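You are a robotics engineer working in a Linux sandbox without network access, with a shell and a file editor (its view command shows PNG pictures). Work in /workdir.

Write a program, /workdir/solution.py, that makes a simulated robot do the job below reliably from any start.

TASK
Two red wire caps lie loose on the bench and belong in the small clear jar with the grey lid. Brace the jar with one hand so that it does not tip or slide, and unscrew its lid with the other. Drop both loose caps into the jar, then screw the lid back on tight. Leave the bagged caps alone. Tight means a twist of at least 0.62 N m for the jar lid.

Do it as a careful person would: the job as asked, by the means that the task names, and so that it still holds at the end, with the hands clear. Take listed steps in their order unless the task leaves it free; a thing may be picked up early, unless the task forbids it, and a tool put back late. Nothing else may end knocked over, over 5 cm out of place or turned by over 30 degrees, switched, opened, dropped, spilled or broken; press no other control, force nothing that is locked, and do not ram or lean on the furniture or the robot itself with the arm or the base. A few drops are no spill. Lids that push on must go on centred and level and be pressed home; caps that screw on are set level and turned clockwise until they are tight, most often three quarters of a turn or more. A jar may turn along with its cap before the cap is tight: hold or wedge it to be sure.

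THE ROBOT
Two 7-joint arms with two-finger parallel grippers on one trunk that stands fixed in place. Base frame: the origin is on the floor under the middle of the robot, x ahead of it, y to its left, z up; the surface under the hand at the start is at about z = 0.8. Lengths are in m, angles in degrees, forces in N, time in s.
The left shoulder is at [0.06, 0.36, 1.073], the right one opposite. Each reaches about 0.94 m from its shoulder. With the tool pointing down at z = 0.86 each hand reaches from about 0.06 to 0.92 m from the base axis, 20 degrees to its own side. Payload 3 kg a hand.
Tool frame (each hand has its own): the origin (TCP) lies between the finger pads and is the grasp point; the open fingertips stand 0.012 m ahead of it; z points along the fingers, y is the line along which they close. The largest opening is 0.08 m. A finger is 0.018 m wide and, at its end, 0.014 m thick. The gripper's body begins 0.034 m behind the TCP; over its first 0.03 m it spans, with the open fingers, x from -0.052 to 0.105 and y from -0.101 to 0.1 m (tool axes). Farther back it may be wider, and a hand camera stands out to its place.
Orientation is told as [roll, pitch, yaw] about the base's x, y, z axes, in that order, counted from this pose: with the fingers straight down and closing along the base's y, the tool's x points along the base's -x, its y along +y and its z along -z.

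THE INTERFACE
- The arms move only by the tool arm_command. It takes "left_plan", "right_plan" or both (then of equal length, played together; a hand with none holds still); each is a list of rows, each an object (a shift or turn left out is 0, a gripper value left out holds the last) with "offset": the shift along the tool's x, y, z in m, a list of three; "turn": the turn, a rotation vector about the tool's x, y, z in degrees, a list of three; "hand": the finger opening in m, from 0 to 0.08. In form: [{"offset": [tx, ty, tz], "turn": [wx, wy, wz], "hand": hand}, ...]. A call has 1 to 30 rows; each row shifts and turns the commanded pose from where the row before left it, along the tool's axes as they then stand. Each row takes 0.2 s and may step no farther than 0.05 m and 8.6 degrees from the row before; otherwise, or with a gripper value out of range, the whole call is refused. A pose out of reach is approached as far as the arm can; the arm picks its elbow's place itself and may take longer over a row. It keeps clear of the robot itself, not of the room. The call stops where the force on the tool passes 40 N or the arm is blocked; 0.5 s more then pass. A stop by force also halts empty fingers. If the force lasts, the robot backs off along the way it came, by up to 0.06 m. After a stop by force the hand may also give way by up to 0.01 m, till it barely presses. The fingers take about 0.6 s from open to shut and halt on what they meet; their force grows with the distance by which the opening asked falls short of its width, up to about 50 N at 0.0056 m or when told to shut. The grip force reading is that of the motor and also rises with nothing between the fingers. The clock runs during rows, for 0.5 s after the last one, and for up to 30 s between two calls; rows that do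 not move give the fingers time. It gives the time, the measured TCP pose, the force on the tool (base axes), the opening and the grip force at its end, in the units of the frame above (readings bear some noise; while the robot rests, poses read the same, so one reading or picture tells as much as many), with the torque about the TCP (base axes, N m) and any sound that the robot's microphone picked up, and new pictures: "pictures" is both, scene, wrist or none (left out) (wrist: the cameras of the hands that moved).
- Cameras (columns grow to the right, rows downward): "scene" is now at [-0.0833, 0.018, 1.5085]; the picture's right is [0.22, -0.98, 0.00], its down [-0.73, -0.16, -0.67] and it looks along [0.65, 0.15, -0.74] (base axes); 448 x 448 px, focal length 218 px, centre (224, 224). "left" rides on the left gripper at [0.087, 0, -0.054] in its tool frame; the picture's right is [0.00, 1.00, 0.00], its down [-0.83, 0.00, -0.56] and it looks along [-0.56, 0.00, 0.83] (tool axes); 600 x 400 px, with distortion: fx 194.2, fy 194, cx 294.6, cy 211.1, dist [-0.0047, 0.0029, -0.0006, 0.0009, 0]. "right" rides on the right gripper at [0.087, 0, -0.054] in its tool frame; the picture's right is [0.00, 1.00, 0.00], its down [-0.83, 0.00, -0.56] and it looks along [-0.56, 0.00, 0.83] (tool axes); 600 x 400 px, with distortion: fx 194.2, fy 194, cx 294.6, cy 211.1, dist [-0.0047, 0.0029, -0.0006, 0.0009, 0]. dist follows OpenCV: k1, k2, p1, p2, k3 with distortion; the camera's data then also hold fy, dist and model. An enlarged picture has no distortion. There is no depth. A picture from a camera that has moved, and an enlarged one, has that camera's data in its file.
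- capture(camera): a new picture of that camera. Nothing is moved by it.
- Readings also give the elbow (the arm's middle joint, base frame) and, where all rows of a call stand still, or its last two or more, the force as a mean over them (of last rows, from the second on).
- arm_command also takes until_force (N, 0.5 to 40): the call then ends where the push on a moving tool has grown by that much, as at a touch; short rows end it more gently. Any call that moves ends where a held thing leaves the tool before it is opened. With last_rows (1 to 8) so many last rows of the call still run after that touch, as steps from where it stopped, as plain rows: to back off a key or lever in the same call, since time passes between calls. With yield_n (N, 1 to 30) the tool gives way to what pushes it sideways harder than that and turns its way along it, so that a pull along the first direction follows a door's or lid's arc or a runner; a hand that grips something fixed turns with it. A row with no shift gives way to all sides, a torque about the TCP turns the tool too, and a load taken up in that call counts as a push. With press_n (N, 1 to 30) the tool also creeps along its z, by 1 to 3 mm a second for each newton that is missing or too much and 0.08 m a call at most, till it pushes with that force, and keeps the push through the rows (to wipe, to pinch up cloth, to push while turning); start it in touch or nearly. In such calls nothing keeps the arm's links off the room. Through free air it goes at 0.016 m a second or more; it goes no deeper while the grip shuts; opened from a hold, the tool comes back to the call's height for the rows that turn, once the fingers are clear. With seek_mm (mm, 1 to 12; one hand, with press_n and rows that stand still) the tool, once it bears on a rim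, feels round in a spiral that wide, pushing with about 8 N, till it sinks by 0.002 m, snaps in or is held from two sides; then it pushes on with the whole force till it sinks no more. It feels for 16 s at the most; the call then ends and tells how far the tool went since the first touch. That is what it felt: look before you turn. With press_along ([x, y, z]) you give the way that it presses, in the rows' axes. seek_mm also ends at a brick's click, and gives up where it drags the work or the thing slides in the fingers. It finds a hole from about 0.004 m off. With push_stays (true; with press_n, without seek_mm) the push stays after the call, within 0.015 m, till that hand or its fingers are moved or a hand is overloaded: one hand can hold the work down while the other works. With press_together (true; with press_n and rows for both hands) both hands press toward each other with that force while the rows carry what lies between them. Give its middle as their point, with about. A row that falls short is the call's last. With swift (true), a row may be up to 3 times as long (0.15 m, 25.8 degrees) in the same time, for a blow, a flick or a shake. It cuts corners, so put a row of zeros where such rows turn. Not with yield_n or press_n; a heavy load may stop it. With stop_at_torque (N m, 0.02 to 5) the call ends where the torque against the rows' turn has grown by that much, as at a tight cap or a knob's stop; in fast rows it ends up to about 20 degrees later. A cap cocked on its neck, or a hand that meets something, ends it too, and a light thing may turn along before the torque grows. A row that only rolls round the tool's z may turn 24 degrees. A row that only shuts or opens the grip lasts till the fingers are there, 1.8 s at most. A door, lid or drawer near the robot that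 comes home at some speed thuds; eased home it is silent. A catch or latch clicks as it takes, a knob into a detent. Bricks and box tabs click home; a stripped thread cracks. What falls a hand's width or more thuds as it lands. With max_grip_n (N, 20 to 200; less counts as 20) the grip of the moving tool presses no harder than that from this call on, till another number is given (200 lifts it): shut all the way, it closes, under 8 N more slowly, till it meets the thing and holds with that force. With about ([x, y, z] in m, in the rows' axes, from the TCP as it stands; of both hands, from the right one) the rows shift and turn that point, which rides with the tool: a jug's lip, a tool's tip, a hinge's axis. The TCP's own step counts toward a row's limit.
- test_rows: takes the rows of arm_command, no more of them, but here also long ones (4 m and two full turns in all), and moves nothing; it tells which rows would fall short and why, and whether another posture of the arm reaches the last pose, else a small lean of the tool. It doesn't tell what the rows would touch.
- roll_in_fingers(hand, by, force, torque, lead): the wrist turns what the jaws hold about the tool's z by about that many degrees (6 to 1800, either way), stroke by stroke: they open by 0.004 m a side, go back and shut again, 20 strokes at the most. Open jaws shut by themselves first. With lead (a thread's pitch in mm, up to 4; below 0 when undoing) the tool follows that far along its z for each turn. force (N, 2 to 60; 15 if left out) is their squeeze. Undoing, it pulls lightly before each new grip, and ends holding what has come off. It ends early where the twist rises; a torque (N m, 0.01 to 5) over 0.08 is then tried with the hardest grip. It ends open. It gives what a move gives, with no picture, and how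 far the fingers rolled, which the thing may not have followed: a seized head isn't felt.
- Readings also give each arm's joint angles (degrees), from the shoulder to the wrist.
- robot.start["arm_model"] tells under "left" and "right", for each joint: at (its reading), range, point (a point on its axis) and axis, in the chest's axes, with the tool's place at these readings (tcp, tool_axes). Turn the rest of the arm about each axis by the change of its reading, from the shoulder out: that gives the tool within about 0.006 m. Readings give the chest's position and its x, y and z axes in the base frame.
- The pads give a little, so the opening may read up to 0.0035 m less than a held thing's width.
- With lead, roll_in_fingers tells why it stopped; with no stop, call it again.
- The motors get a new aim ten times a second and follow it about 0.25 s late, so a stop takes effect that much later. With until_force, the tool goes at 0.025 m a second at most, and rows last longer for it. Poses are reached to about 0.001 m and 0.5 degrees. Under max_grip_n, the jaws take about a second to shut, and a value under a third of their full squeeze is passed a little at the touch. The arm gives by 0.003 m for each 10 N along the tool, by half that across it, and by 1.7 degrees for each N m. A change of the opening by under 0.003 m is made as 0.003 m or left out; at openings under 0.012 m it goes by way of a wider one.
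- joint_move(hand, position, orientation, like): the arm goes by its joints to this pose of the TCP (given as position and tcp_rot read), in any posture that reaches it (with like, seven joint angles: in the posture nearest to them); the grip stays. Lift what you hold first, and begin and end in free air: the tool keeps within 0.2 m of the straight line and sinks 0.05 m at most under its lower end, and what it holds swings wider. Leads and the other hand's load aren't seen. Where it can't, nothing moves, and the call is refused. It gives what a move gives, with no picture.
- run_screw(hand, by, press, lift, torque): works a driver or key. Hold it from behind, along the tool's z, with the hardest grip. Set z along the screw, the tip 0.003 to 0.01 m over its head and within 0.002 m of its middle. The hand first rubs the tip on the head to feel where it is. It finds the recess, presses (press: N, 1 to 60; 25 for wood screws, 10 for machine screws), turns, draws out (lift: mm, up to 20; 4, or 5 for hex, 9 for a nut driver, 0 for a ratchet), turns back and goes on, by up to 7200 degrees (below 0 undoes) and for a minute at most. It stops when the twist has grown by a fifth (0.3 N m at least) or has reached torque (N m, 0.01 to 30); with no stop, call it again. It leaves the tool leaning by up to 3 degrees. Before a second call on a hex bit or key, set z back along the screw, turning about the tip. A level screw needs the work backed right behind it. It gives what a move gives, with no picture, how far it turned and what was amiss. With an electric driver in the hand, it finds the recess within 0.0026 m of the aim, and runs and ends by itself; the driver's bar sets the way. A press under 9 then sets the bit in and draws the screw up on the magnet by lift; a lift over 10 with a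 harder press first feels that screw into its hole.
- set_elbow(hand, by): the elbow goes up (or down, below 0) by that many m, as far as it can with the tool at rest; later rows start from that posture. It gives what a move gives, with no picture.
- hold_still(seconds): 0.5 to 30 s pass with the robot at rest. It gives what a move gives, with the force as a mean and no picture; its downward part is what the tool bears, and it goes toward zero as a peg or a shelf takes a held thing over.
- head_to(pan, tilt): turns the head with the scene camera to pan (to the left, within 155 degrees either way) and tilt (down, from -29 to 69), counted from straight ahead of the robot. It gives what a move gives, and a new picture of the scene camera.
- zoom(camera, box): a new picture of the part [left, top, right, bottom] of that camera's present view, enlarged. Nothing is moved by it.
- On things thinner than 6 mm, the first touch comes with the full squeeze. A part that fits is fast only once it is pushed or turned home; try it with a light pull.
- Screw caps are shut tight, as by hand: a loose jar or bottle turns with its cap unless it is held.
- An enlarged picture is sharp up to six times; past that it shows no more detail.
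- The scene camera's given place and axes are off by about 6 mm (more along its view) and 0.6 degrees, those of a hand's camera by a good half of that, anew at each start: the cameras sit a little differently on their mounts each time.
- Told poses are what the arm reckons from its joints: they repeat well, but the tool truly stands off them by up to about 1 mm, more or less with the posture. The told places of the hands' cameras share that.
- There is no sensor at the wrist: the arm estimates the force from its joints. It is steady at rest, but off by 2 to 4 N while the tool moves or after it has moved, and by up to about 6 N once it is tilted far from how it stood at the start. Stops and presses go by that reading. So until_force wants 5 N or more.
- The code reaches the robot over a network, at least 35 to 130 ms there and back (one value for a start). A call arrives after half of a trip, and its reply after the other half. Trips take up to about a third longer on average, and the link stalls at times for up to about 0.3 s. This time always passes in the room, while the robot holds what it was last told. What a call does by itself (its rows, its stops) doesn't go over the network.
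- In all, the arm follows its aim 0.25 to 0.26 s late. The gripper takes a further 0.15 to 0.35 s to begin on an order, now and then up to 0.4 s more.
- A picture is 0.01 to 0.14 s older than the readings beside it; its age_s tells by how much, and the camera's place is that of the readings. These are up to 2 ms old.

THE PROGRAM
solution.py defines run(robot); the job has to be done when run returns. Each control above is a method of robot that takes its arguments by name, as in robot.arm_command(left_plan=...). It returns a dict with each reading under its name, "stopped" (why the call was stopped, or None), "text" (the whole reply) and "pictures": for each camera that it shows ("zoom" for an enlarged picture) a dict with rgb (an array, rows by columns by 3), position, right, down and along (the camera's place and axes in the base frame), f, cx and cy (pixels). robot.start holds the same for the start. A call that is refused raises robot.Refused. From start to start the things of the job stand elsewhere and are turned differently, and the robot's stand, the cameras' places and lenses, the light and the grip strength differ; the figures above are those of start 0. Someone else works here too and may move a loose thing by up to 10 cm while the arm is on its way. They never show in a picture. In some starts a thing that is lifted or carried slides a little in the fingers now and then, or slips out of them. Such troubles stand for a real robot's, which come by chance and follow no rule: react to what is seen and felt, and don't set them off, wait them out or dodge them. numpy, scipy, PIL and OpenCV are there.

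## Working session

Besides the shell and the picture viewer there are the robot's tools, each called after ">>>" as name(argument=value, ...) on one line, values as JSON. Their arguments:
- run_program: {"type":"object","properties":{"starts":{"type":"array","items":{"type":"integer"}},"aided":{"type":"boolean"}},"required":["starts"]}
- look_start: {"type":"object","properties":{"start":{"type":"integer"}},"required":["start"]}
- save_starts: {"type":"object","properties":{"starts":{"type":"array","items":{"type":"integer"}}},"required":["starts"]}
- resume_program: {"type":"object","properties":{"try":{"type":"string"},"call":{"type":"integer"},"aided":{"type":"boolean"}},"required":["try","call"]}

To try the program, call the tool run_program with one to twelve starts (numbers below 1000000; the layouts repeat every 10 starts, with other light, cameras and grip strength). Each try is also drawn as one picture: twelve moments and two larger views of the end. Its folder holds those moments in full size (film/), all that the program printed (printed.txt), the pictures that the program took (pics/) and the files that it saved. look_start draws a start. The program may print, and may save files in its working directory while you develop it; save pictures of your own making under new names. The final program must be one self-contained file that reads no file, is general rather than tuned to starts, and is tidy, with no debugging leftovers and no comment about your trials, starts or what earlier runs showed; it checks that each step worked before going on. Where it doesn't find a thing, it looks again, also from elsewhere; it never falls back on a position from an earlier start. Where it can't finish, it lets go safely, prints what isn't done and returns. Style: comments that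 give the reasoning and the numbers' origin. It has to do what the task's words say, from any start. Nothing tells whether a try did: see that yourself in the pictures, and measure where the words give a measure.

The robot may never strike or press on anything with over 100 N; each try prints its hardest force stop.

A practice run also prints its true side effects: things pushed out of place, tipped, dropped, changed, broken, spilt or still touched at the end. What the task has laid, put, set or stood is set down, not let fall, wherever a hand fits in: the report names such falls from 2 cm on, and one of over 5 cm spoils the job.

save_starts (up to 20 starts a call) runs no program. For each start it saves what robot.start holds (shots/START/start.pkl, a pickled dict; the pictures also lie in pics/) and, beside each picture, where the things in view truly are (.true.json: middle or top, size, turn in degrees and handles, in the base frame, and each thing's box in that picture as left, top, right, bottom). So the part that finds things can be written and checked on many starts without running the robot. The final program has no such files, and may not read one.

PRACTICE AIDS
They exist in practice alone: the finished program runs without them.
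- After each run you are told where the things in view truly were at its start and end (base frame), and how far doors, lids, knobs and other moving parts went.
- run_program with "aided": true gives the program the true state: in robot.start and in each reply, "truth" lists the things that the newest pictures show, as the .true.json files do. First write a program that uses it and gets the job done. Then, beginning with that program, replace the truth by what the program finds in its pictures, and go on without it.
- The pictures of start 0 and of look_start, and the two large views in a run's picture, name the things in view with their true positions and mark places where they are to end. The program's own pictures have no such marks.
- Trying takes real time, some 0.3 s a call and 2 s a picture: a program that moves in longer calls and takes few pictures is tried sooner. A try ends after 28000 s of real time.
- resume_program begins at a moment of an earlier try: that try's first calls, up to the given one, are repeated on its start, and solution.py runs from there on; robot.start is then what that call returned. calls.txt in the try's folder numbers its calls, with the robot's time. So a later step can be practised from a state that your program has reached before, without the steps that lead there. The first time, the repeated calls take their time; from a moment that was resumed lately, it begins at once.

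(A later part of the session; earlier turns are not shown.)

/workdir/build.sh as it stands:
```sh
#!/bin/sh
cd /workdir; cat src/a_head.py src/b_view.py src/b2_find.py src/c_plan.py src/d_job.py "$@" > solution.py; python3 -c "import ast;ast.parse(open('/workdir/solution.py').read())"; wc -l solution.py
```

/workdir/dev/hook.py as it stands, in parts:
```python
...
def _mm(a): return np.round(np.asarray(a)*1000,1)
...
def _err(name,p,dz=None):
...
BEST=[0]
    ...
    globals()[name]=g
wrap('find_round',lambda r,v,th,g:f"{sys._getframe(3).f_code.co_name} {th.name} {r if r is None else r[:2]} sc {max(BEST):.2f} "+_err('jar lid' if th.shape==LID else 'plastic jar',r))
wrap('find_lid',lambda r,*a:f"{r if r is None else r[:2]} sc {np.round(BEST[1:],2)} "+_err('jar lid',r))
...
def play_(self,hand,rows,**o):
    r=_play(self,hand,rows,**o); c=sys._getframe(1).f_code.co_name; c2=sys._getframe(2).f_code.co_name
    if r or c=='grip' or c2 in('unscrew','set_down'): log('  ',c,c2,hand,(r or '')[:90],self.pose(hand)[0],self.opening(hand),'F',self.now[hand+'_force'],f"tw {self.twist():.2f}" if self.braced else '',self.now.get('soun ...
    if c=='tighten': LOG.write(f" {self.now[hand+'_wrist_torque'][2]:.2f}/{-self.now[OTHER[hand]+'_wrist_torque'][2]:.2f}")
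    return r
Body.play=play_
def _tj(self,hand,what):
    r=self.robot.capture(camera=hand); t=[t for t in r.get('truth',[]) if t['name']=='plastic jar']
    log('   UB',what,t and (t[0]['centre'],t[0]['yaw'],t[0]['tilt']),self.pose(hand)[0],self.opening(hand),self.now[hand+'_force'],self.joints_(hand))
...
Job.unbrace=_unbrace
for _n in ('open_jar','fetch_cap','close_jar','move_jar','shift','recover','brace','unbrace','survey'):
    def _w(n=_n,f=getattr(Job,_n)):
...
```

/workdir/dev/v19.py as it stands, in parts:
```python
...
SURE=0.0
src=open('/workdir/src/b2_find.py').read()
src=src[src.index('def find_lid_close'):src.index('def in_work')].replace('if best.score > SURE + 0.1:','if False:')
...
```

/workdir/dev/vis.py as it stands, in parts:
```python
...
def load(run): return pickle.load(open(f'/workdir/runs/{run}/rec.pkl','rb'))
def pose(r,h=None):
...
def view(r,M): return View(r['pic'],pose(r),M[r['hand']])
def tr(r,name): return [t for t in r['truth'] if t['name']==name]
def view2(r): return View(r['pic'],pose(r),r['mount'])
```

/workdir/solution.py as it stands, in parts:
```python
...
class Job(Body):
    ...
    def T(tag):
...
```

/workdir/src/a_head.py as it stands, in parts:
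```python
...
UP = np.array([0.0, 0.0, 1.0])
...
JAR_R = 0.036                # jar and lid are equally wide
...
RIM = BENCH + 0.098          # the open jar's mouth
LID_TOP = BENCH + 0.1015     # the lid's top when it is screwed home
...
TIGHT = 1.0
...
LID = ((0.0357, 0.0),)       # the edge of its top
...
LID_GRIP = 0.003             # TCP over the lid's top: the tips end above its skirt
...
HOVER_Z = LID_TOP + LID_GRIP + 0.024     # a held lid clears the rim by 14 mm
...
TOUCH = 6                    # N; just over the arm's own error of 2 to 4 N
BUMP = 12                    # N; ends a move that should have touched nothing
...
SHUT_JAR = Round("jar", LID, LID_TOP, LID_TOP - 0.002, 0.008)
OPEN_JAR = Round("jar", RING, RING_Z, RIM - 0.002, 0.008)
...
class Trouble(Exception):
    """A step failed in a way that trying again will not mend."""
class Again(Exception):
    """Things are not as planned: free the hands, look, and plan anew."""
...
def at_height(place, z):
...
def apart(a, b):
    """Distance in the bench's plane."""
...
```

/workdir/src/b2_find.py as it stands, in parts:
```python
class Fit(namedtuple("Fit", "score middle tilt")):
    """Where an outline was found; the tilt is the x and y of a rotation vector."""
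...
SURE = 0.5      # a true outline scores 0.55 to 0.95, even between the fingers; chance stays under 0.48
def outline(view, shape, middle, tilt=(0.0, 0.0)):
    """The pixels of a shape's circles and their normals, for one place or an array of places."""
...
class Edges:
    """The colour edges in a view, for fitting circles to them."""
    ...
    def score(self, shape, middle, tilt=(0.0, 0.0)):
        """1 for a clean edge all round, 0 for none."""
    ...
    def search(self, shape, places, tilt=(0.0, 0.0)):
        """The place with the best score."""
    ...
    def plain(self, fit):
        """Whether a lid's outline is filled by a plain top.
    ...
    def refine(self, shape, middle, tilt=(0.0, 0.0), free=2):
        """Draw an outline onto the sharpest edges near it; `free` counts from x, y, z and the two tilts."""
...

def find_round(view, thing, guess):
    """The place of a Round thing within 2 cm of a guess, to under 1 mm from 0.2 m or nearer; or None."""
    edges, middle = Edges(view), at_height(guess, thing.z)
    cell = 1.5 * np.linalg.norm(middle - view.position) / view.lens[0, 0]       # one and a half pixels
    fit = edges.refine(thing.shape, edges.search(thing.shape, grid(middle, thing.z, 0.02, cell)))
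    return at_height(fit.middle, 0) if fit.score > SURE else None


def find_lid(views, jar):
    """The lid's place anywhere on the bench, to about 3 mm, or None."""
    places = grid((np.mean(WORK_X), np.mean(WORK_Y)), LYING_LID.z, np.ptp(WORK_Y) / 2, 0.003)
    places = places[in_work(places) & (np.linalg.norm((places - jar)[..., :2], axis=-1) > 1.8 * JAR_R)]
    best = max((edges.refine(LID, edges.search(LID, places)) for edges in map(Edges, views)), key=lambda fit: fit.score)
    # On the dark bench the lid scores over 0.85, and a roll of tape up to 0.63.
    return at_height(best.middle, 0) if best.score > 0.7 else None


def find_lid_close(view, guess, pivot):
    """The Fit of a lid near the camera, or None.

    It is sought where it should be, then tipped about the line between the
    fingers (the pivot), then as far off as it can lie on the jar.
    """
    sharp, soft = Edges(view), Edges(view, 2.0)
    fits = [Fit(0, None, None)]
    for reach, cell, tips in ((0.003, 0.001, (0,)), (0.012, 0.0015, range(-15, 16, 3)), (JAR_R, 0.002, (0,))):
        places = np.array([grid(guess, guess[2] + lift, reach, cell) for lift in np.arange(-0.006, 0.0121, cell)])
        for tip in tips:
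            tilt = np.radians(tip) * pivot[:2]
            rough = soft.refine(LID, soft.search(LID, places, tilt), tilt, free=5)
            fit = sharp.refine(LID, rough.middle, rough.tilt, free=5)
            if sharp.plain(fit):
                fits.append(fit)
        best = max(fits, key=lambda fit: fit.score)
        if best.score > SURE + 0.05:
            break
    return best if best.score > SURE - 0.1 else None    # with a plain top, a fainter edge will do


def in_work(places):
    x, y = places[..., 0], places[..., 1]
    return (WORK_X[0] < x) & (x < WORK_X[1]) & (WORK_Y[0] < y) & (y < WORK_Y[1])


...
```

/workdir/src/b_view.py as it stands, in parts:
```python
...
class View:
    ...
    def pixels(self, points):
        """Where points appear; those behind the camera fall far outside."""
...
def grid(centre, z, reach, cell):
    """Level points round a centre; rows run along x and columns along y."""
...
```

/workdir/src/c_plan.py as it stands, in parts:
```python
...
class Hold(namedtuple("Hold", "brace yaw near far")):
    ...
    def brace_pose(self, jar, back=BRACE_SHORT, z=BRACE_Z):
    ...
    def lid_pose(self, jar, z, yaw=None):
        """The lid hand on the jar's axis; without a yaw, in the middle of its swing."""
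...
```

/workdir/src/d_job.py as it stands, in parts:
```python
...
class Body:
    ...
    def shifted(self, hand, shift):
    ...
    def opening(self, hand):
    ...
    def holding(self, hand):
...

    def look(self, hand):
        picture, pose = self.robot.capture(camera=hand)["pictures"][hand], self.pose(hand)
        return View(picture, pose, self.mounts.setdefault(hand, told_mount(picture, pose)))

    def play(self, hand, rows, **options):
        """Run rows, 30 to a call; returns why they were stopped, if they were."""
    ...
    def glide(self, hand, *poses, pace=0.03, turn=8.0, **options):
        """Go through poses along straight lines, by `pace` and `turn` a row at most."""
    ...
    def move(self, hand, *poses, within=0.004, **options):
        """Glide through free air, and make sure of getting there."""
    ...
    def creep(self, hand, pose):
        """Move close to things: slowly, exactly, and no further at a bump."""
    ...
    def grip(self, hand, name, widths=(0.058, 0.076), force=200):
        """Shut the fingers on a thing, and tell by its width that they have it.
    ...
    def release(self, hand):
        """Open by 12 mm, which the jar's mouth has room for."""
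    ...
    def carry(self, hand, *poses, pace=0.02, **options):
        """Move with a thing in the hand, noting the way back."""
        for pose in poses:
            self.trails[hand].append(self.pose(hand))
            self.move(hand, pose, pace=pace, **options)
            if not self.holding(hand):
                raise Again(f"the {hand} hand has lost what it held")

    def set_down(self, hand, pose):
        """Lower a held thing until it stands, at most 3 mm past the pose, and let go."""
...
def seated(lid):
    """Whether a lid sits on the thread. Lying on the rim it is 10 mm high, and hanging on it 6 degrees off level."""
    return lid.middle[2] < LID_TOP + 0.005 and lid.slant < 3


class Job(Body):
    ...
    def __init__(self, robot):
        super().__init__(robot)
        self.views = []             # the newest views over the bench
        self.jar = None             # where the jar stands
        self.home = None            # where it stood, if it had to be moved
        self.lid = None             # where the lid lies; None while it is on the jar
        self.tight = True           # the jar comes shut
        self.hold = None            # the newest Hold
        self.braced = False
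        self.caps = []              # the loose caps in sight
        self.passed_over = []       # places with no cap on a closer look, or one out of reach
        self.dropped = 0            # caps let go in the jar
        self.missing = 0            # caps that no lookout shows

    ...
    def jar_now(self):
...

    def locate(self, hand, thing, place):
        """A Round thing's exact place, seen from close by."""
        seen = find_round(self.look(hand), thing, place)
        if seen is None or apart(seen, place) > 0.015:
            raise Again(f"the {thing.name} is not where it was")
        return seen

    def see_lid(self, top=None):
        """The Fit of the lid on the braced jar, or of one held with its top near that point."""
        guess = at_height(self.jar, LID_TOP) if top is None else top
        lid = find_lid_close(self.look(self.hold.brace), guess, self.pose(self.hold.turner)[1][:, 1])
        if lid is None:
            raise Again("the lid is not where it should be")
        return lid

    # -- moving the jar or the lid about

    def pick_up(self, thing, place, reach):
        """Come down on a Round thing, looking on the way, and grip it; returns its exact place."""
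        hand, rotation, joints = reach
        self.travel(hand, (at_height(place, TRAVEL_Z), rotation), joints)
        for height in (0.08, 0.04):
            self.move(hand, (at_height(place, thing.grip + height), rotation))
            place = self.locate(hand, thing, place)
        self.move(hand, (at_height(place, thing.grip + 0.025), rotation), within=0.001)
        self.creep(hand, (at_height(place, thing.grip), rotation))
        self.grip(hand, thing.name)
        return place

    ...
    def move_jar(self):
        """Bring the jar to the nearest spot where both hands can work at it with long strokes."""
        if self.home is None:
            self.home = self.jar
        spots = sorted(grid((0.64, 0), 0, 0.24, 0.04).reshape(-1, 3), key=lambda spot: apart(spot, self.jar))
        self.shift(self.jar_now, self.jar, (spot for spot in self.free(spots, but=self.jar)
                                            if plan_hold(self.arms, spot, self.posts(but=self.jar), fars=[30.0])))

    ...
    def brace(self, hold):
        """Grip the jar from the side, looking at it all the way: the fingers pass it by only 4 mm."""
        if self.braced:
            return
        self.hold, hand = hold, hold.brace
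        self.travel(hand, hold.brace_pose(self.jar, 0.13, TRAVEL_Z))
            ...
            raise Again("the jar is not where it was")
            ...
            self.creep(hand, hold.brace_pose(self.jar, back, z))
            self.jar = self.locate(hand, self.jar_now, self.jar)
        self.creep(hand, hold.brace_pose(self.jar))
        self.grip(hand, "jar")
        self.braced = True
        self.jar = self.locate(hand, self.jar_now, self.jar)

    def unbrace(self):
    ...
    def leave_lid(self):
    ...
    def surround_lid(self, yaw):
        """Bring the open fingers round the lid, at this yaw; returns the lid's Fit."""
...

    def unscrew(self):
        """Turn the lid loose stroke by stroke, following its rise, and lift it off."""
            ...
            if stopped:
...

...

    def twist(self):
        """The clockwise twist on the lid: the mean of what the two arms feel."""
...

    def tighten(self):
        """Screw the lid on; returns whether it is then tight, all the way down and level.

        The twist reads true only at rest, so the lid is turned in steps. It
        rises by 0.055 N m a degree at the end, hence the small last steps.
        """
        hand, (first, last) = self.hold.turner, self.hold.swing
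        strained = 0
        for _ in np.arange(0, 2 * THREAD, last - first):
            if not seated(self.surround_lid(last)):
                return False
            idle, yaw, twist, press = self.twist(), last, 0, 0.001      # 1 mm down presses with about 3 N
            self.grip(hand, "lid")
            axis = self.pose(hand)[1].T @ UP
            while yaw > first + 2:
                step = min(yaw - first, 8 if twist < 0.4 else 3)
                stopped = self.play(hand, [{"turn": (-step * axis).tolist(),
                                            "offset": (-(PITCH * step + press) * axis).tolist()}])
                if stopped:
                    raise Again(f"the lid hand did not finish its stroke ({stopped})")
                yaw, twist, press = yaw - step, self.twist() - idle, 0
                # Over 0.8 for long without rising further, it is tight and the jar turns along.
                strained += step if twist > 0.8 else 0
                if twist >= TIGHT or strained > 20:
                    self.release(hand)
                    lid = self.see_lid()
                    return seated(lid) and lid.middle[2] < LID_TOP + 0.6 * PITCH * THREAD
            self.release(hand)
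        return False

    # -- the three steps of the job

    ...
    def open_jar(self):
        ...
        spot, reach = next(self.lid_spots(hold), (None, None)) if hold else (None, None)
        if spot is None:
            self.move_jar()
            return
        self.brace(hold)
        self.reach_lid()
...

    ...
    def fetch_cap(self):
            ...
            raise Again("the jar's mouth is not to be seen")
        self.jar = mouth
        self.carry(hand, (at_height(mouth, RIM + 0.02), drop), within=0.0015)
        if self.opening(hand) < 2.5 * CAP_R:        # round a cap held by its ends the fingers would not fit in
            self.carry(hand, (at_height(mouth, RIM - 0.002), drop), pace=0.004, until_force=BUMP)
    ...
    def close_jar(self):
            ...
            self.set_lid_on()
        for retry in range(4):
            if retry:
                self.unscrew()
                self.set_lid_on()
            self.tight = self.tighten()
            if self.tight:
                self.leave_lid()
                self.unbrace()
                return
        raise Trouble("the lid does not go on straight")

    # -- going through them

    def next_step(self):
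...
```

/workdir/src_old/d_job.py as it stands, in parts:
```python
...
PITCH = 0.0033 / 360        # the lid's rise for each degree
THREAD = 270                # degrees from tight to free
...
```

```bash
cd /workdir && python3 - <<'EOF'
import re
p='src/b2_find.py'; s=open(p).read()
old=s[s.index('def find_round('):s.index('def find_lid(views')]
new='''def box(centre, reach, cell, lifts):
    """Grids round a centre, lifted by each of these amounts."""
    return np.array([grid(centre, centre[2] + lift, reach, cell) for lift in lifts])


def find_round(view, thing, guess):
    """The middle of a Round thing's outline within 2 cm of a guess, or None; good to 1 or 2 mm from 0.2 m."""
    edges, middle = Edges(view), at_height(guess, thing.z)
    cell = 1.5 * np.linalg.norm(middle - view.position) / view.lens[0, 0]       # one and a half pixels
    # The height is left free, as the camera's own is off by up to 3 mm.
    fit = edges.refine(thing.shape, edges.search(thing.shape, box(middle, 0.02, cell, (-0.002, 0, 0.002))), free=3)
    return fit.middle if fit.score > SURE and abs(fit.middle[2] - thing.z) < 0.008 else None


'''
s=s.replace(old,new)
old=s[s.index('def find_lid_close('):s.index('def in_work(')]
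new='''def find_lid_close(view, guess):
    """The Fit of a lid near the camera, or None.

    It is sought where it should be, then tipped every way, then as far off as
    it can lie on the jar.
    """
    sharp, soft = Edges(view), Edges(view, 2.0)
    level, tipped = [np.zeros(2)], np.radians(list(product(range(-24, 25, 6), repeat=2)))
    best = Fit(0, None, None)
    for edges, reach, cell, tilts in ((sharp, 0.005, 0.001, level), (soft, 0.018, 0.002, tipped),
                                      (soft, JAR_R, 0.002, level)):
        places = box(guess, reach, cell, np.arange(-0.004, min(reach, 0.014), cell))
        rough = [(edges.search(LID, places, tilt), tilt) for tilt in tilts]
        for middle, tilt in sorted(rough, key=lambda start: -edges.score(LID, *start))[:6]:
            fit = sharp.refine(LID, *edges.refine(LID, middle, tilt, free=5)[1:], free=5)
            # A free tilt gains up to 0.11 on a level lid, by following the fingers' edges.
            flat = sharp.refine(LID, middle, free=3)
            fit = flat if flat.score > fit.score - 0.12 else fit
            if fit.score > best.score and fit.slant < 30 and apart(fit.middle, middle) < 0.01 and sharp.plain(fit):
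                best = fit
        if best.score > SURE:
            break
    return best if best.score > SURE - 0.1 else None    # with a plain top, a fainter edge will do


'''
s=s.replace(old,new)
open(p,'w').write(s)
EOF
cat > dev/v22.py <<'EOF'
exec(open('/workdir/dev/vis.py').read())
RR=sorted(os.path.basename(p) for p in glob.glob('/workdir/runs/01[12]_*'))
rows=[]
for run in RR:
    R=load(run); level=0; line=[]
    for i,r in enumerate(R):
        L=tr(r,'jar lid'); J=tr(r,'plastic jar')
        if r['tag'].startswith('locate<brace') and J and apart(pose(r)[0],J[0]['centre'])<.015:
            th=OPEN_JAR if r['open'] else SHUT_JAR
            m=find_round(view2(r),th,J[0]['centre'])
            if m is None: print(run,i,'no round'); continue
            level=m[2]-th.z; line.append(f"|L{level*1e3:.1f}|")
        if not r['tag'].startswith('see_lid'): continue
        if run.endswith('115') and i>60: break
        if not L: continue
        v=view2(r); v.position[2]-=level; c=np.array(L[0]['centre'])+[0,0,.00675]
        g=at_height(J[0]['centre'],LID_TOP)+[.002,-.002,0] if 'set_lid_on' not in r['tag'] else c+[.001,-.001,.001]
        t0=time.process_time(); f=find_lid_close(v,g); dt=time.process_time()-t0
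        if f is None or L[0]['tilt']>1.5 or f.slant>0 or dt>1: print('  ',run,i,r['tag'],'tilt',L[0]['tilt'],'dz',round((c[2]-LID_TOP)*1e3,1),f and (round(f.score,2),round(f.slant,1),((f.middle-c)*1e3).round(1)),f'{dt:.1f}s')
        if f is not None:
            line.append(f"{(f.middle[2]-LID_TOP)*1e3:.1f}")
            if L[0]['tilt']<=1.5: rows.append([f.score,apart(f.middle,c)*1e3,(f.middle[2]-c[2])*1e3,dt])
    print(run,' '.join(line))
print(np.percentile(np.array(rows),[0,5,50,95,100],axis=0))
EOF
python3 dev/v22.py
```

```text
011_start0 |L-0.3| 0.0 0.2 1.4 2.0 2.7 |L-0.3| 23.7 20.1 2.7 2.4 1.7 1.0 0.2
   011_start2 43 see_lid<set_lid_on tilt 0 dz 23.2 (0.71, np.float64(1.2), array([ 0.1,  0.8, -0.4])) 0.2s
   011_start2 44 see_lid<set_lid_on tilt 2 dz 18.2 (0.68, np.float64(2.0), array([-0.5,  0.8, -0.2])) 0.1s
011_start2 |L-0.5| 0.5 1.2 2.1 2.6 3.5 |L-0.1| 22.8 18.1 2.6 1.8 1.3 0.5 -0.3
011_start5 |L-0.5| -0.3 0.4 1.4 2.2 2.9 |L-0.5| 24.7 19.0 3.1 2.2 1.3 0.6 -0.2 -0.1
012_start101 |L-0.9| 0.0 0.2 1.3 2.4 3.2 |L-0.7| 24.5 19.3 2.2 1.6 0.8 0.2 -0.3
   012_start102 51 see_lid<surround_lid tilt 21 dz 5.2 (0.57, np.float64(21.6), array([-4. , -3.3,  3.6])) 2.5s
   012_start102 52 see_lid<surround_lid tilt 21 dz 5.2 None 3.0s
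   012_start102 53 see_lid<recover tilt 21 dz 5.2 (0.96, np.float64(21.4), array([-2.6,  2.8, -0.5])) 2.5s
   012_start102 54 see_lid<surround_lid tilt 21 dz 5.2 (0.93, np.float64(21.4), array([-2.6,  3.6, -0.4])) 2.4s
   012_start102 55 see_lid<surround_lid tilt 21 dz 5.2 None 2.8s
   012_start102 56 see_lid<recover tilt 21 dz 5.2 (0.96, np.float64(21.5), array([-2.5,  2.5, -0.5])) 2.4s
   012_start102 57 see_lid<surround_lid tilt 21 dz 5.2 (0.93, np.float64(21.5), array([-2.4,  3.6, -0.5])) 2.5s
   012_start102 58 see_lid<recover tilt 21 dz 5.2 (0.96, np.float64(21.4), array([-2.5,  3.1, -0.6])) 2.6s
   012_start102 59 see_lid<surround_lid tilt 21 dz 5.2 (0.93, np.float64(21.5), array([-2.6,  3.8, -0.5])) 2.6s
   012_start102 60 see_lid<recover tilt 21 dz 5.2 (0.96, np.float64(21.5), array([-2.7,  2.7, -0.5])) 2.6s
012_start102 |L-1.5| -0.0 0.0 0.6 1.4 2.1 3.0 |L-1.5| 24.5 19.7 8.8 4.7 4.9 4.8 4.7 4.6 4.7 4.8
012_start103 |L-0.7| 0.0 0.7 1.5 2.1 2.8 |L-0.1| 25.1 18.9 2.8 1.8 0.8 0.2 -0.6
012_start104 |L-0.6| 0.1 0.6 1.5 2.1 2.9 |L-0.3| 24.5 18.6 2.7 1.4 0.7 0.3 -0.3
012_start105 |L0.2| -0.1 0.6 1.5 2.0 2.7 |L0.5| 24.2 18.3 2.8 2.3 1.4 0.6 -0.1
012_start106 |L-0.1| -0.0 0.4 1.3 2.0 2.7 |L0.1| 24.2 18.8 2.6 2.1 1.1 0.3 0.1 0.8 1.7 2.5 2.4 23.7 18.6 2.5 2.2 1.3 0.5 -0.1
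012_start107 |L-0.3| 0.0 0.6 1.5 2.2 2.9 |L-0.2| 25.9 17.5 2.7 2.1 1.5 0.8 0.3
   012_start108 17 see_lid<surround_lid tilt 0 dz 1.2 (0.5, np.float64(12.9), array([ 1.7, -4.1,  0.5])) 3.0s
   012_start108 41 see_lid<surround_lid tilt 1 dz 3.2 (0.49, np.float64(0.0), array([-0.1, -0.3, -0.3])) 3.1s
   012_start108 45 see_lid<tighten tilt 1 dz 0.2 (0.58, np.float64(0.0), array([-0.1,  0.1, -0.2])) 2.7s
012_start108 |L-0.5| 0.1 1.0 1.7 4.3 5.0 |L-0.3| 24.0 19.2 3.0 2.6 1.8 1.1 0.1
012_start109 |L0.1| -0.0 1.0 1.6 2.3 3.1 |L-0.1| 24.9 18.9 3.1 2.0 1.2 0.5 0.1
   012_start110 51 see_lid<surround_lid tilt 7 dz 6.2 (0.69, np.float64(6.5), array([-0.3,  0.5,  0.2])) 0.2s
   012_start110 52 see_lid<surround_lid tilt 7 dz 6.2 (0.7, np.float64(6.4), array([-0.4,  0.7,  0.2])) 2.8s
   012_start110 53 see_lid<set_lid_on tilt 7 dz 25.2 (0.63, np.float64(7.4), array([-1.4, -0.6, -0.2])) 2.8s
012_start110 |L-0.6| 0.1 1.1 1.9 2.7 3.5 |L-0.6| 24.5 18.5 6.4 6.4 25.0 18.5 3.1 1.7 1.0 0.2 -0.1
   012_start115 19 see_lid<surround_lid tilt 0 dz 2.2 (0.67, np.float64(0.7), array([0.3, 0.6, 0.1])) 0.1s
   012_start115 20 see_lid<surround_lid tilt 1 dz 3.2 (0.73, np.float64(0.7), array([ 0.2,  0.5, -0.1])) 0.2s
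   012_start115 42 see_lid<surround_lid tilt 9 dz 6.2 (0.64, np.float64(9.3), array([-0.1, -0.4, -0.6])) 2.8s
   012_start115 43 see_lid<surround_lid tilt 9 dz 6.2 (0.55, np.float64(9.8), array([-0.3, -0.8, -0.8])) 2.9s
   012_start115 44 see_lid<surround_lid tilt 15 dz 6.2 (0.69, np.float64(14.6), array([-0.5, -1.5, -0.4])) 3.1s
   012_start115 45 see_lid<surround_lid tilt 17 dz 7.2 (0.78, np.float64(17.2), array([ 1.1, -2. , -0.8])) 2.5s
   012_start115 46 see_lid<recover tilt 15 dz 2.2 (0.45, np.float64(22.6), array([-24.5,  26.7,   7.6])) 3.3s
   012_start115 60 see_lid<set_lid_on tilt 180 dz 24.2 None 3.0s
012_start115 |L-1.2| -0.1 -0.2 0.7 1.5 2.4 3.2 |L-1.0| 24.4 19.6 5.7 5.4 5.8 6.5 9.9 |L-1.3|
   012_start118 19 see_lid<surround_lid tilt 1 dz 3.2 (0.5, np.float64(3.9), array([-0.7, -3.3, -0.7])) 2.8s
012_start118 |L-0.6| 0.0 1.2 1.7 2.5 2.5 |L-0.5| 25.2 19.4 3.0 2.5 1.6 1.0 0.2
[[ 0.49  0.04 -1.1   0.09]
 [ 0.53  0.15 -0.7   0.1 ]
 [ 0.66  0.63 -0.1   0.13]
 [ 0.81  1.46  0.6   0.21]
 [ 0.92  4.4   0.9   3.06]]
```

```bash
cd /workdir && cat > dev/v23.py <<'EOF'
exec(open('/workdir/dev/vis.py').read())
ims=[]
for run,i,level in (('012_start108',17,-.0005),('012_start118',19,-.0006),('012_start108',41,-.0003),('012_start108',45,-.0003)):
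    r=load(run)[i]; L=tr(r,'jar lid'); J=tr(r,'plastic jar')
    v=view2(r); v.position[2]-=level; c=np.array(L[0]['centre'])+[0,0,.00675]
    g=at_height(J[0]['centre'],LID_TOP)+[.002,-.002,0]
    e=Edges(v)
    m=e.search(LID,box(g,.005,.001,np.arange(-.004,.005,.001)))
    f=e.refine(LID,m,free=3); f5=e.refine(LID,m,free=5); ft=e.refine(LID,c,free=3)
    print(run,i,'search',((m-c)*1e3).round(1),e.score(LID,m),'flat',f.score,((f.middle-c)*1e3).round(1),'5',f5.score,f5.slant,'true',ft.score,((ft.middle-c)*1e3).round(1))
    b=find_lid_close(v,g)
    im=np.ascontiguousarray(v.rgb.astype(np.uint8)); S=3; im=cv2.resize(im,None,fx=S,fy=S,interpolation=cv2.INTER_CUBIC)
    for ff,col in((f,(0,255,0)),(b,(255,0,0))):
        for p in outline(v,LID,ff.middle,ff.tilt)[0]: cv2.circle(im,tuple(int(x) for x in (p+.5)*S),1,col,-1)
    cx,cy=(v.pixels(c)*S).astype(int); ims.append(im[max(cy-250,0):max(cy-250,0)+500,cx-350:cx+350])
cv2.imwrite('dev/o.png',np.vstack([np.hstack(ims[:2]),np.hstack(ims[2:])])[...,::-1])
EOF
python3 dev/v23.py
```

```text
012_start108 17 search [ 0.   0.  -0.2] 0.5110260861663615 flat 0.4776739539890391 [ 0.1 -0.7  0.6] 5 0.4959119896878088 0.5647819879691168 true 0.4778292101192157 [ 0.1 -0.7  0.6]
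012_start118 19 search [ 0.   1.  -0.2] 0.5745923433822742 flat 0.4708292161462764 [-0.3 -0.1 -0. ] 5 0.504549020599033 0.4846457274688117 true 0.47001103519394394 [-0.3 -0.1 -0. ]
012_start108 41 search [ 0.   0.  -0.2] 0.5203485601983022 flat 0.4902783931592616 [-0.1 -0.3 -0.3] 5 0.46156182035108423 1.8512353906449481 true 0.49067331827733096 [-0.1 -0.3 -0.3]
012_start108 45 search [ 0.   0.  -0.2] 0.548193918013307 flat 0.48028476628970534 [-0.1 -0.4 -0.1] 5 0.5781122691767132 0.8221060689952965 true 0.479436068948423 [-0.1 -0.4 -0.1]
```

View /workdir/dev/o.png

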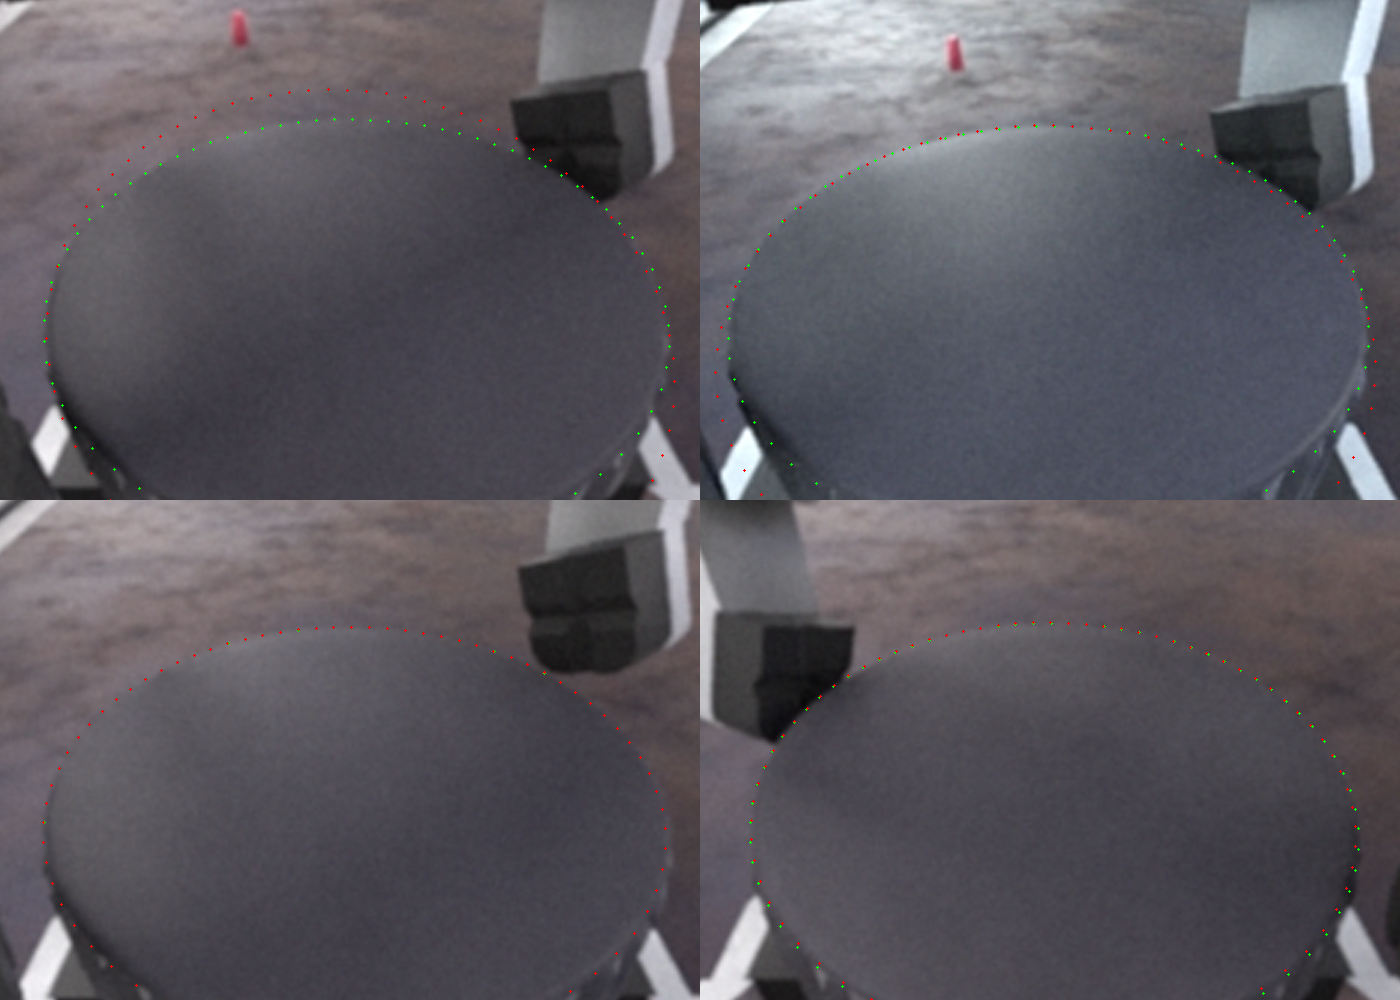

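```bash
cd /workdir && python3 - <<'EOF'
p='src/b2_find.py'; s=open(p).read()
old=s[s.index('    sharp, soft = Edges(view), Edges(view, 2.0)\n    level'):s.index('def in_work(')]
new='''    sharp, soft = Edges(view), Edges(view, 2.0)
    level, any_tilt = [np.zeros(2)], np.radians(list(product(range(-24, 25, 6), repeat=2)))
    best = Fit(0, None, None)
    for edges, reach, cell, tilts in ((sharp, 0.005, 0.001, level), (soft, 0.018, 0.002, any_tilt),
                                      (soft, JAR_R, 0.002, level)):
        places = box(guess, reach, cell, np.arange(-0.004, min(reach, 0.014), cell))
        starts = [(edges.search(LID, places, tilt), tilt) for tilt in tilts]
        for middle, tilt in sorted(starts, key=lambda start: -edges.score(LID, *start))[:6]:
            rough = edges.refine(LID, middle, tilt, free=5)
            tipped = sharp.refine(LID, rough.middle, rough.tilt, free=5)
            # A free tilt gains up to 0.11 even on a level lid, by following other edges.
            for fit in (sharp.refine(LID, middle, free=3), tipped._replace(score=tipped.score - 0.12)):
                if fit.score > best.score and fit.slant < 30 and apart(fit.middle, middle) < 0.01 and sharp.plain(fit):
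                    best = fit
        if best.score > SURE - 0.05:    # with a plain top, a fainter edge will do
            break
    return best if best.score > SURE - 0.1 else None


'''
s=s.replace(old,new)
open(p,'w').write(s)
EOF
python3 dev/v22.py | grep -v '^01' | sed 's/np.float64//; s/array//' | grep -v 'start102 5[4-9]'
```

```text
   011_start2 43 see_lid<set_lid_on tilt 0 dz 23.2 (0.59, (1.2), ([ 0.1,  0.8, -0.4])) 0.2s
   011_start2 44 see_lid<set_lid_on tilt 2 dz 18.2 (0.56, (2.0), ([-0.5,  0.8, -0.2])) 0.1s
   012_start102 51 see_lid<surround_lid tilt 21 dz 5.2 (0.45, (21.6), ([-4. , -3.3,  3.6])) 2.8s
   012_start102 52 see_lid<surround_lid tilt 21 dz 5.2 None 3.0s
   012_start102 53 see_lid<recover tilt 21 dz 5.2 (0.84, (21.4), ([-2.6,  2.8, -0.5])) 2.5s
   012_start102 60 see_lid<recover tilt 21 dz 5.2 (0.84, (21.5), ([-2.7,  2.7, -0.5])) 2.5s
   012_start110 51 see_lid<surround_lid tilt 7 dz 6.2 (0.57, (6.5), ([-0.3,  0.5,  0.2])) 0.2s
   012_start110 52 see_lid<surround_lid tilt 7 dz 6.2 (0.58, (6.4), ([-0.4,  0.7,  0.2])) 2.6s
   012_start110 53 see_lid<set_lid_on tilt 7 dz 25.2 (0.51, (7.4), ([-1.4, -0.6, -0.2])) 2.6s
   012_start115 19 see_lid<surround_lid tilt 0 dz 2.2 (0.55, (0.7), ([0.3, 0.6, 0.1])) 0.1s
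   012_start115 20 see_lid<surround_lid tilt 1 dz 3.2 (0.61, (0.7), ([ 0.2,  0.5, -0.1])) 0.2s
   012_start115 42 see_lid<surround_lid tilt 9 dz 6.2 (0.52, (9.3), ([-0.1, -0.4, -0.6])) 2.5s
   012_start115 43 see_lid<surround_lid tilt 9 dz 6.2 (0.43, (9.8), ([-0.3, -0.8, -0.8])) 2.8s
   012_start115 44 see_lid<surround_lid tilt 15 dz 6.2 (0.57, (14.6), ([-0.5, -1.5, -0.4])) 2.5s
   012_start115 45 see_lid<surround_lid tilt 17 dz 7.2 (0.66, (17.2), ([ 1.1, -2. , -0.8])) 2.1s
   012_start115 46 see_lid<recover tilt 15 dz 2.2 None 2.8s
   012_start115 60 see_lid<set_lid_on tilt 180 dz 24.2 None 2.7s
[[ 0.47  0.04 -1.1   0.08]
 [ 0.53  0.16 -0.69  0.09]
 [ 0.65  0.62 -0.09  0.13]
 [ 0.81  1.41  0.62  0.19]
 [ 0.92  1.84  0.9   0.25]]
```

```bash
cd /workdir && sed -i 's/return best if best.score > SURE - 0.1 else None/return best if best.score > 0.05 else None/' src/b2_find.py && python3 dev/v22.py | grep -v '^01' | sed 's/np.float64//; s/array//' | grep -E 'start102 5[25]|start115 (46|60)'; sed -i 's/return best if best.score > 0.05 else None/return best if best.score > SURE - 0.1 else None/' src/b2_find.py
```

```text
   012_start102 52 see_lid<surround_lid tilt 21 dz 5.2 None 2.7s
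   012_start102 55 see_lid<surround_lid tilt 21 dz 5.2 None 2.7s
   012_start115 46 see_lid<recover tilt 15 dz 2.2 (0.33, (22.6), ([-24.5,  26.7,   7.6])) 2.8s
   012_start115 60 see_lid<set_lid_on tilt 180 dz 24.2 None 2.6s
```

```bash
cd /workdir && python3 - <<'EOF'
p='src/b2_find.py'; s=open(p).read()
s=s.replace('''        if best.score > SURE - 0.05:    # with a plain top, a fainter edge will do
            break
    return best if best.score > SURE - 0.1 else None
''','''        if best.score > SURE - 0.05:
            break
    return best if best.score > SURE - 0.15 else None       # round a plain top, a fainter edge will do
''')
open(p,'w').write(s)

p='src/d_job.py'; s=open(p).read()
def rep(a,b):
    global s
    assert s.count(a)==1,(s.count(a),a)
    s=s.replace(a,b)
def between_(a,b,new):
    global s
    i=s.index(a); j=s.index(b,i); s=s[:i]+new+s[j:]

rep('''    """Whether a lid sits on the thread. Lying on the rim it is 10 mm high, and hanging on it 6 degrees off level."""
    return lid.middle[2] < LID_TOP + 0.005 and lid.slant < 3
''','''    """Whether a lid sits on the thread, at most 3.5 mm over its home.

    Lying on the rim it is 10 mm over it; hanging on the rim 6 mm, and 6 degrees off level.
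    """
    return lid.middle[2] < LID_TOP + 0.0052 and lid.slant < 4
''')
rep('''        self.braced = False
        self.caps = []  ''','''        self.braced = False
        self.overstated = 0.0       # by how much the bracing hand's camera sees the jar too high
        self.caps = []  ''')
between_('    def locate(self','    # -- moving the jar','''    def locate(self, hand, thing, place):
        """The middle of a Round thing's outline, seen from close by."""
        seen = find_round(self.look(hand), thing, place)
        if seen is None or apart(seen, place) > 0.015:
            raise Again(f"the {thing.name} is not where it was")
        return seen

    def see_lid(self, top=None):
        """The Fit of the lid on the braced jar, or of one held with its top near that point."""
        view = self.look(self.hold.brace)
        view.position -= self.overstated * UP
        lid = find_lid_close(view, at_height(self.jar, LID_TOP) if top is None else top)
        if lid is None:
            raise Again("the lid is not where it should be")
        return lid

''')
rep('''            place = self.locate(hand, thing, place)
''','''            place = at_height(self.locate(hand, thing, place), 0)
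''')
rep('''            self.jar = self.locate(hand, self.jar_now, self.jar)
        self.creep(hand, hold.brace_pose(self.jar))
        self.grip(hand, "jar")
        self.braced = True
        self.jar = self.locate(hand, self.jar_now, self.jar)
''','''            self.jar = at_height(self.locate(hand, self.jar_now, self.jar), 0)
        self.creep(hand, hold.brace_pose(self.jar))
        self.grip(hand, "jar")
        self.braced = True
        seen = self.locate(hand, self.jar_now, self.jar)
        self.jar, self.overstated = at_height(seen, 0), seen[2] - self.jar_now.z
''')
between_('    def unscrew(self','    def twist(self','''    def lift_lid(self, pull):
        """Try to lift the gripped lid off, with this force at most; returns whether it came."""
        hand = self.hold.turner
        start = self.pose(hand)
        self.trails[hand].append(start)
        stuck = self.glide(hand, (at_height(start[0], HOVER_Z), start[1]), pace=0.003, until_force=pull)
        if self.opening(hand) < JAR_R:
            raise Again("the lid has slipped out of the fingers")
        if stuck:
            self.glide(hand, start, pace=0.003, until_force=2 * BUMP)
        return not stuck

    def unscrew(self):
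        """Turn the lid loose stroke by stroke, following its rise, and lift it off."""
        hold, hand, (first, last) = self.hold, self.hold.turner, self.hold.swing
        self.tight = False
        for turned in np.arange(last - first, 3 * THREAD, last - first):
            lid = self.surround_lid(first)
            self.grip(hand, "lid")
            if not seated(lid) and self.lift_lid(BUMP):     # turning would throw off a lid that only lies there
                return
            end = hold.lid_pose(lid.middle, lid.middle[2] + LID_GRIP + PITCH * (last - first), last)
            stopped = self.glide(hand, end, turn=7)
            if stopped:
                raise Again(f"the lid hand did not finish its stroke ({stopped})")
            # The first stroke loses up to 35 degrees to the give of arms and pads.
            if turned > THREAD + 35 and self.lift_lid(TOUCH + 1):
                return
            self.release(hand)
        raise Trouble("the lid does not come off")

    def aim_lid(self, height):
        """Centre and level the held lid by sight, this high over its seat on the neck."""
        hand = self.hold.turner
        position, rotation = self.pose(hand)
        lid = self.see_lid(position - LID_GRIP * UP)
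        if lid.slant > 8:       # righting more would bring the hands too close
            raise Again("the lid has tipped in the fingers")
        # The picture errs by up to 2.5 degrees, and that much the lid settles by itself.
        level = Rotation.from_rotvec([*-lid.tilt, 0]).as_matrix() if lid.slant > 2.5 else np.eye(3)
        top = at_height(self.jar, LID_TOP + PITCH * THREAD + height)
        self.carry(hand, (top + level @ (position - lid.middle), level @ rotation), pace=0.005, within=0.0008)

    def set_lid_on(self):
        """Set the hovering lid on the neck, and let go only once it is down over it."""
        hand, height = self.hold.turner, 0.012      # from there its skirt ends 4 mm over the rim

        def down():
            # On the rim it stops 7 mm short of its seat.
            return self.pose(hand)[0][2] < over[0][2] - height + 0.0035 and seated(self.see_lid())

        self.aim_lid(height + 0.004)
        for _ in range(3):
            self.aim_lid(height)
            over = self.pose(hand)
            self.glide(hand, self.shifted(hand, -(height + 0.003) * UP), pace=0.002, until_force=TOUCH)
            done = down()
            if not done:        # it has just 1 mm of play, no more than the aim errs by, so feel for the neck
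                self.play(hand, [{}, {}], press_n=8, seek_mm=5, press_along=(-over[1][2]).tolist())
                done = down()
            if done:
                self.release(hand)
                self.lid = None
                return
            self.glide(hand, (at_height(self.pose(hand)[0], over[0][2]), over[1]), pace=0.003, until_force=BUMP)
        raise Again("the lid does not slip over the neck")

''')
between_('    def tighten(self','    # -- the three steps','''    def tighten(self):
        """Screw the lid on; returns whether it is then tight, all the way down and level.

        The twist reads true only at rest, so the lid is turned in steps. It
        rises by 0.055 N m a degree at the end, hence the small last steps.
        """
        hand, (first, last) = self.hold.turner, self.hold.swing
        strained = 0
        for _ in np.arange(0, 2 * THREAD, last - first):
            if not seated(self.surround_lid(last)):
                return False
            idle, yaw, twist, press = self.twist(), last, 0, 0.001      # 1 mm down presses with about 3 N
            self.grip(hand, "lid")
            axis = self.pose(hand)[1].T @ UP
            while yaw > first + 2:
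                step = min(yaw - first, 8 if twist < 0.4 else 3)
                stopped = self.play(hand, [{"turn": (-step * axis).tolist(),
                                            "offset": (-(PITCH * step + press) * axis).tolist()}])
                if stopped:
                    raise Again(f"the lid hand did not finish its stroke ({stopped})")
                yaw, twist, press = yaw - step, self.twist() - idle, 0
                # Over 0.8 for long without rising further, it is tight and the jar turns along.
                strained += step if twist > 0.8 else 0
                if twist >= TIGHT or strained > 20:
                    self.release(hand)
                    lid = self.see_lid()    # its height reads to 1 mm; a cocked lid jams near the thread's start
                    return seated(lid) and lid.middle[2] < LID_TOP + 0.6 * PITCH * THREAD
            self.release(hand)
        return False

''')
rep('''        if spot is None:
            self.move_jar()
            return
''','''        if spot is None:
            self.move_jar()
            return
''')
rep('''        """Bring the jar to the nearest spot where both hands can work at it with long strokes."""
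''','''        """Bring the jar to the nearest spot where both hands can work at it with long strokes."""
        if self.braced:
            raise Trouble("there is no room to lay the lid down")
''')
rep('''        self.jar = mouth
        self.carry(hand, (at_height(mouth, RIM + 0.02), drop), within=0.0015)
''','''        self.jar = at_height(mouth, 0)
        self.carry(hand, (at_height(mouth, RIM + 0.02), drop), within=0.0015)
''')
between_('        for retry in range(4):\n            if retry:','    # -- going through them','''        self.tight = self.tighten()
        self.leave_lid()
        if self.tight:
            self.unbrace()
        else:
            print("The lid is not on straight; taking it off to start over.")
            self.open_jar()

''')
open(p,'w').write(s)

p='dev/hook.py'; s=open(p).read()
between_('def _tj(self','for _n in','')
rep("if r or c=='grip' or c2 in('unscrew','set_down')","if r or c in('grip','set_lid_on') or c2 in('unscrew','set_down','set_lid_on','lift_lid')")
rep("""{r if r is None else r[:2]} sc {max(BEST):.2f} "+_err('jar lid' if th""","""{r if r is None else (r[:2],_mm(r[2]-th.z))} sc {max(BEST):.2f} "+_err('jar lid' if th""")
open(p,'w').write(s)
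EOF
./build.sh dev/hook.py; awk 'length>120' src/*.py
```

```text
1448 solution.py
        xx, xy, yy = cv2.remap(self.products, rows, None, cv2.INTER_LINEAR).reshape(-1, 3).T.reshape(3, *pixels.shape[:-1])
                self.carry(reach.hand, *((at_height(at, thing.grip + thing.lift), reach.rotation) for at in (place, spot)),
```

```bash
cd /workdir && python3 - <<'EOF'
p='src/d_job.py'; s=open(p).read()
def rep(a,b):
    global s
    assert s.count(a)==1,(s.count(a),a)
    s=s.replace(a,b)
rep('''    def look(self, hand):
''','''    def check_hold(self, hand):
        if not self.holding(hand):
            raise Again(f"the {hand} hand has lost what it held")

    def look(self, hand):
''')
rep('''            self.move(hand, pose, pace=pace, **options)
            if not self.holding(hand):
                raise Again(f"the {hand} hand has lost what it held")
''','''            self.move(hand, pose, pace=pace, **options)
            self.check_hold(hand)
''')
rep('''        if not self.holding(hand):
            raise Again(f"the {hand} hand has lost what it held")
        self.release(hand)
''','''        self.check_hold(hand)
        self.release(hand)
''')
rep('''        def down():
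            # On the rim''','''        def down():
            self.check_hold(hand)
            # On the rim''')
rep('''                self.carry(reach.hand, *((at_height(at, thing.grip + thing.lift), reach.rotation) for at in (place, spot)),
                           pace=0.01)
''','''                way = [(at_height(at, thing.grip + thing.lift), reach.rotation) for at in (place, spot)]
                self.carry(reach.hand, *way, pace=0.01)
''')
s=s.replace('check_hold','check_grip')
open(p,'w').write(s)
p='src/b2_find.py'; s=open(p).read()
rep('''        xx, xy, yy = cv2.remap(self.products, rows, None, cv2.INTER_LINEAR).reshape(-1, 3).T.reshape(3, *pixels.shape[:-1])
''','''        products = cv2.remap(self.products, rows, None, cv2.INTER_LINEAR)
        xx, xy, yy = products.reshape(-1, 3).T.reshape(3, *pixels.shape[:-1])
''')
open(p,'w').write(s)
EOF
./build.sh dev/hook.py; python3 -m pyflakes solution.py 2>&1 | head
```

```text
1452 solution.py
python3.13: No module named pyflakes
```

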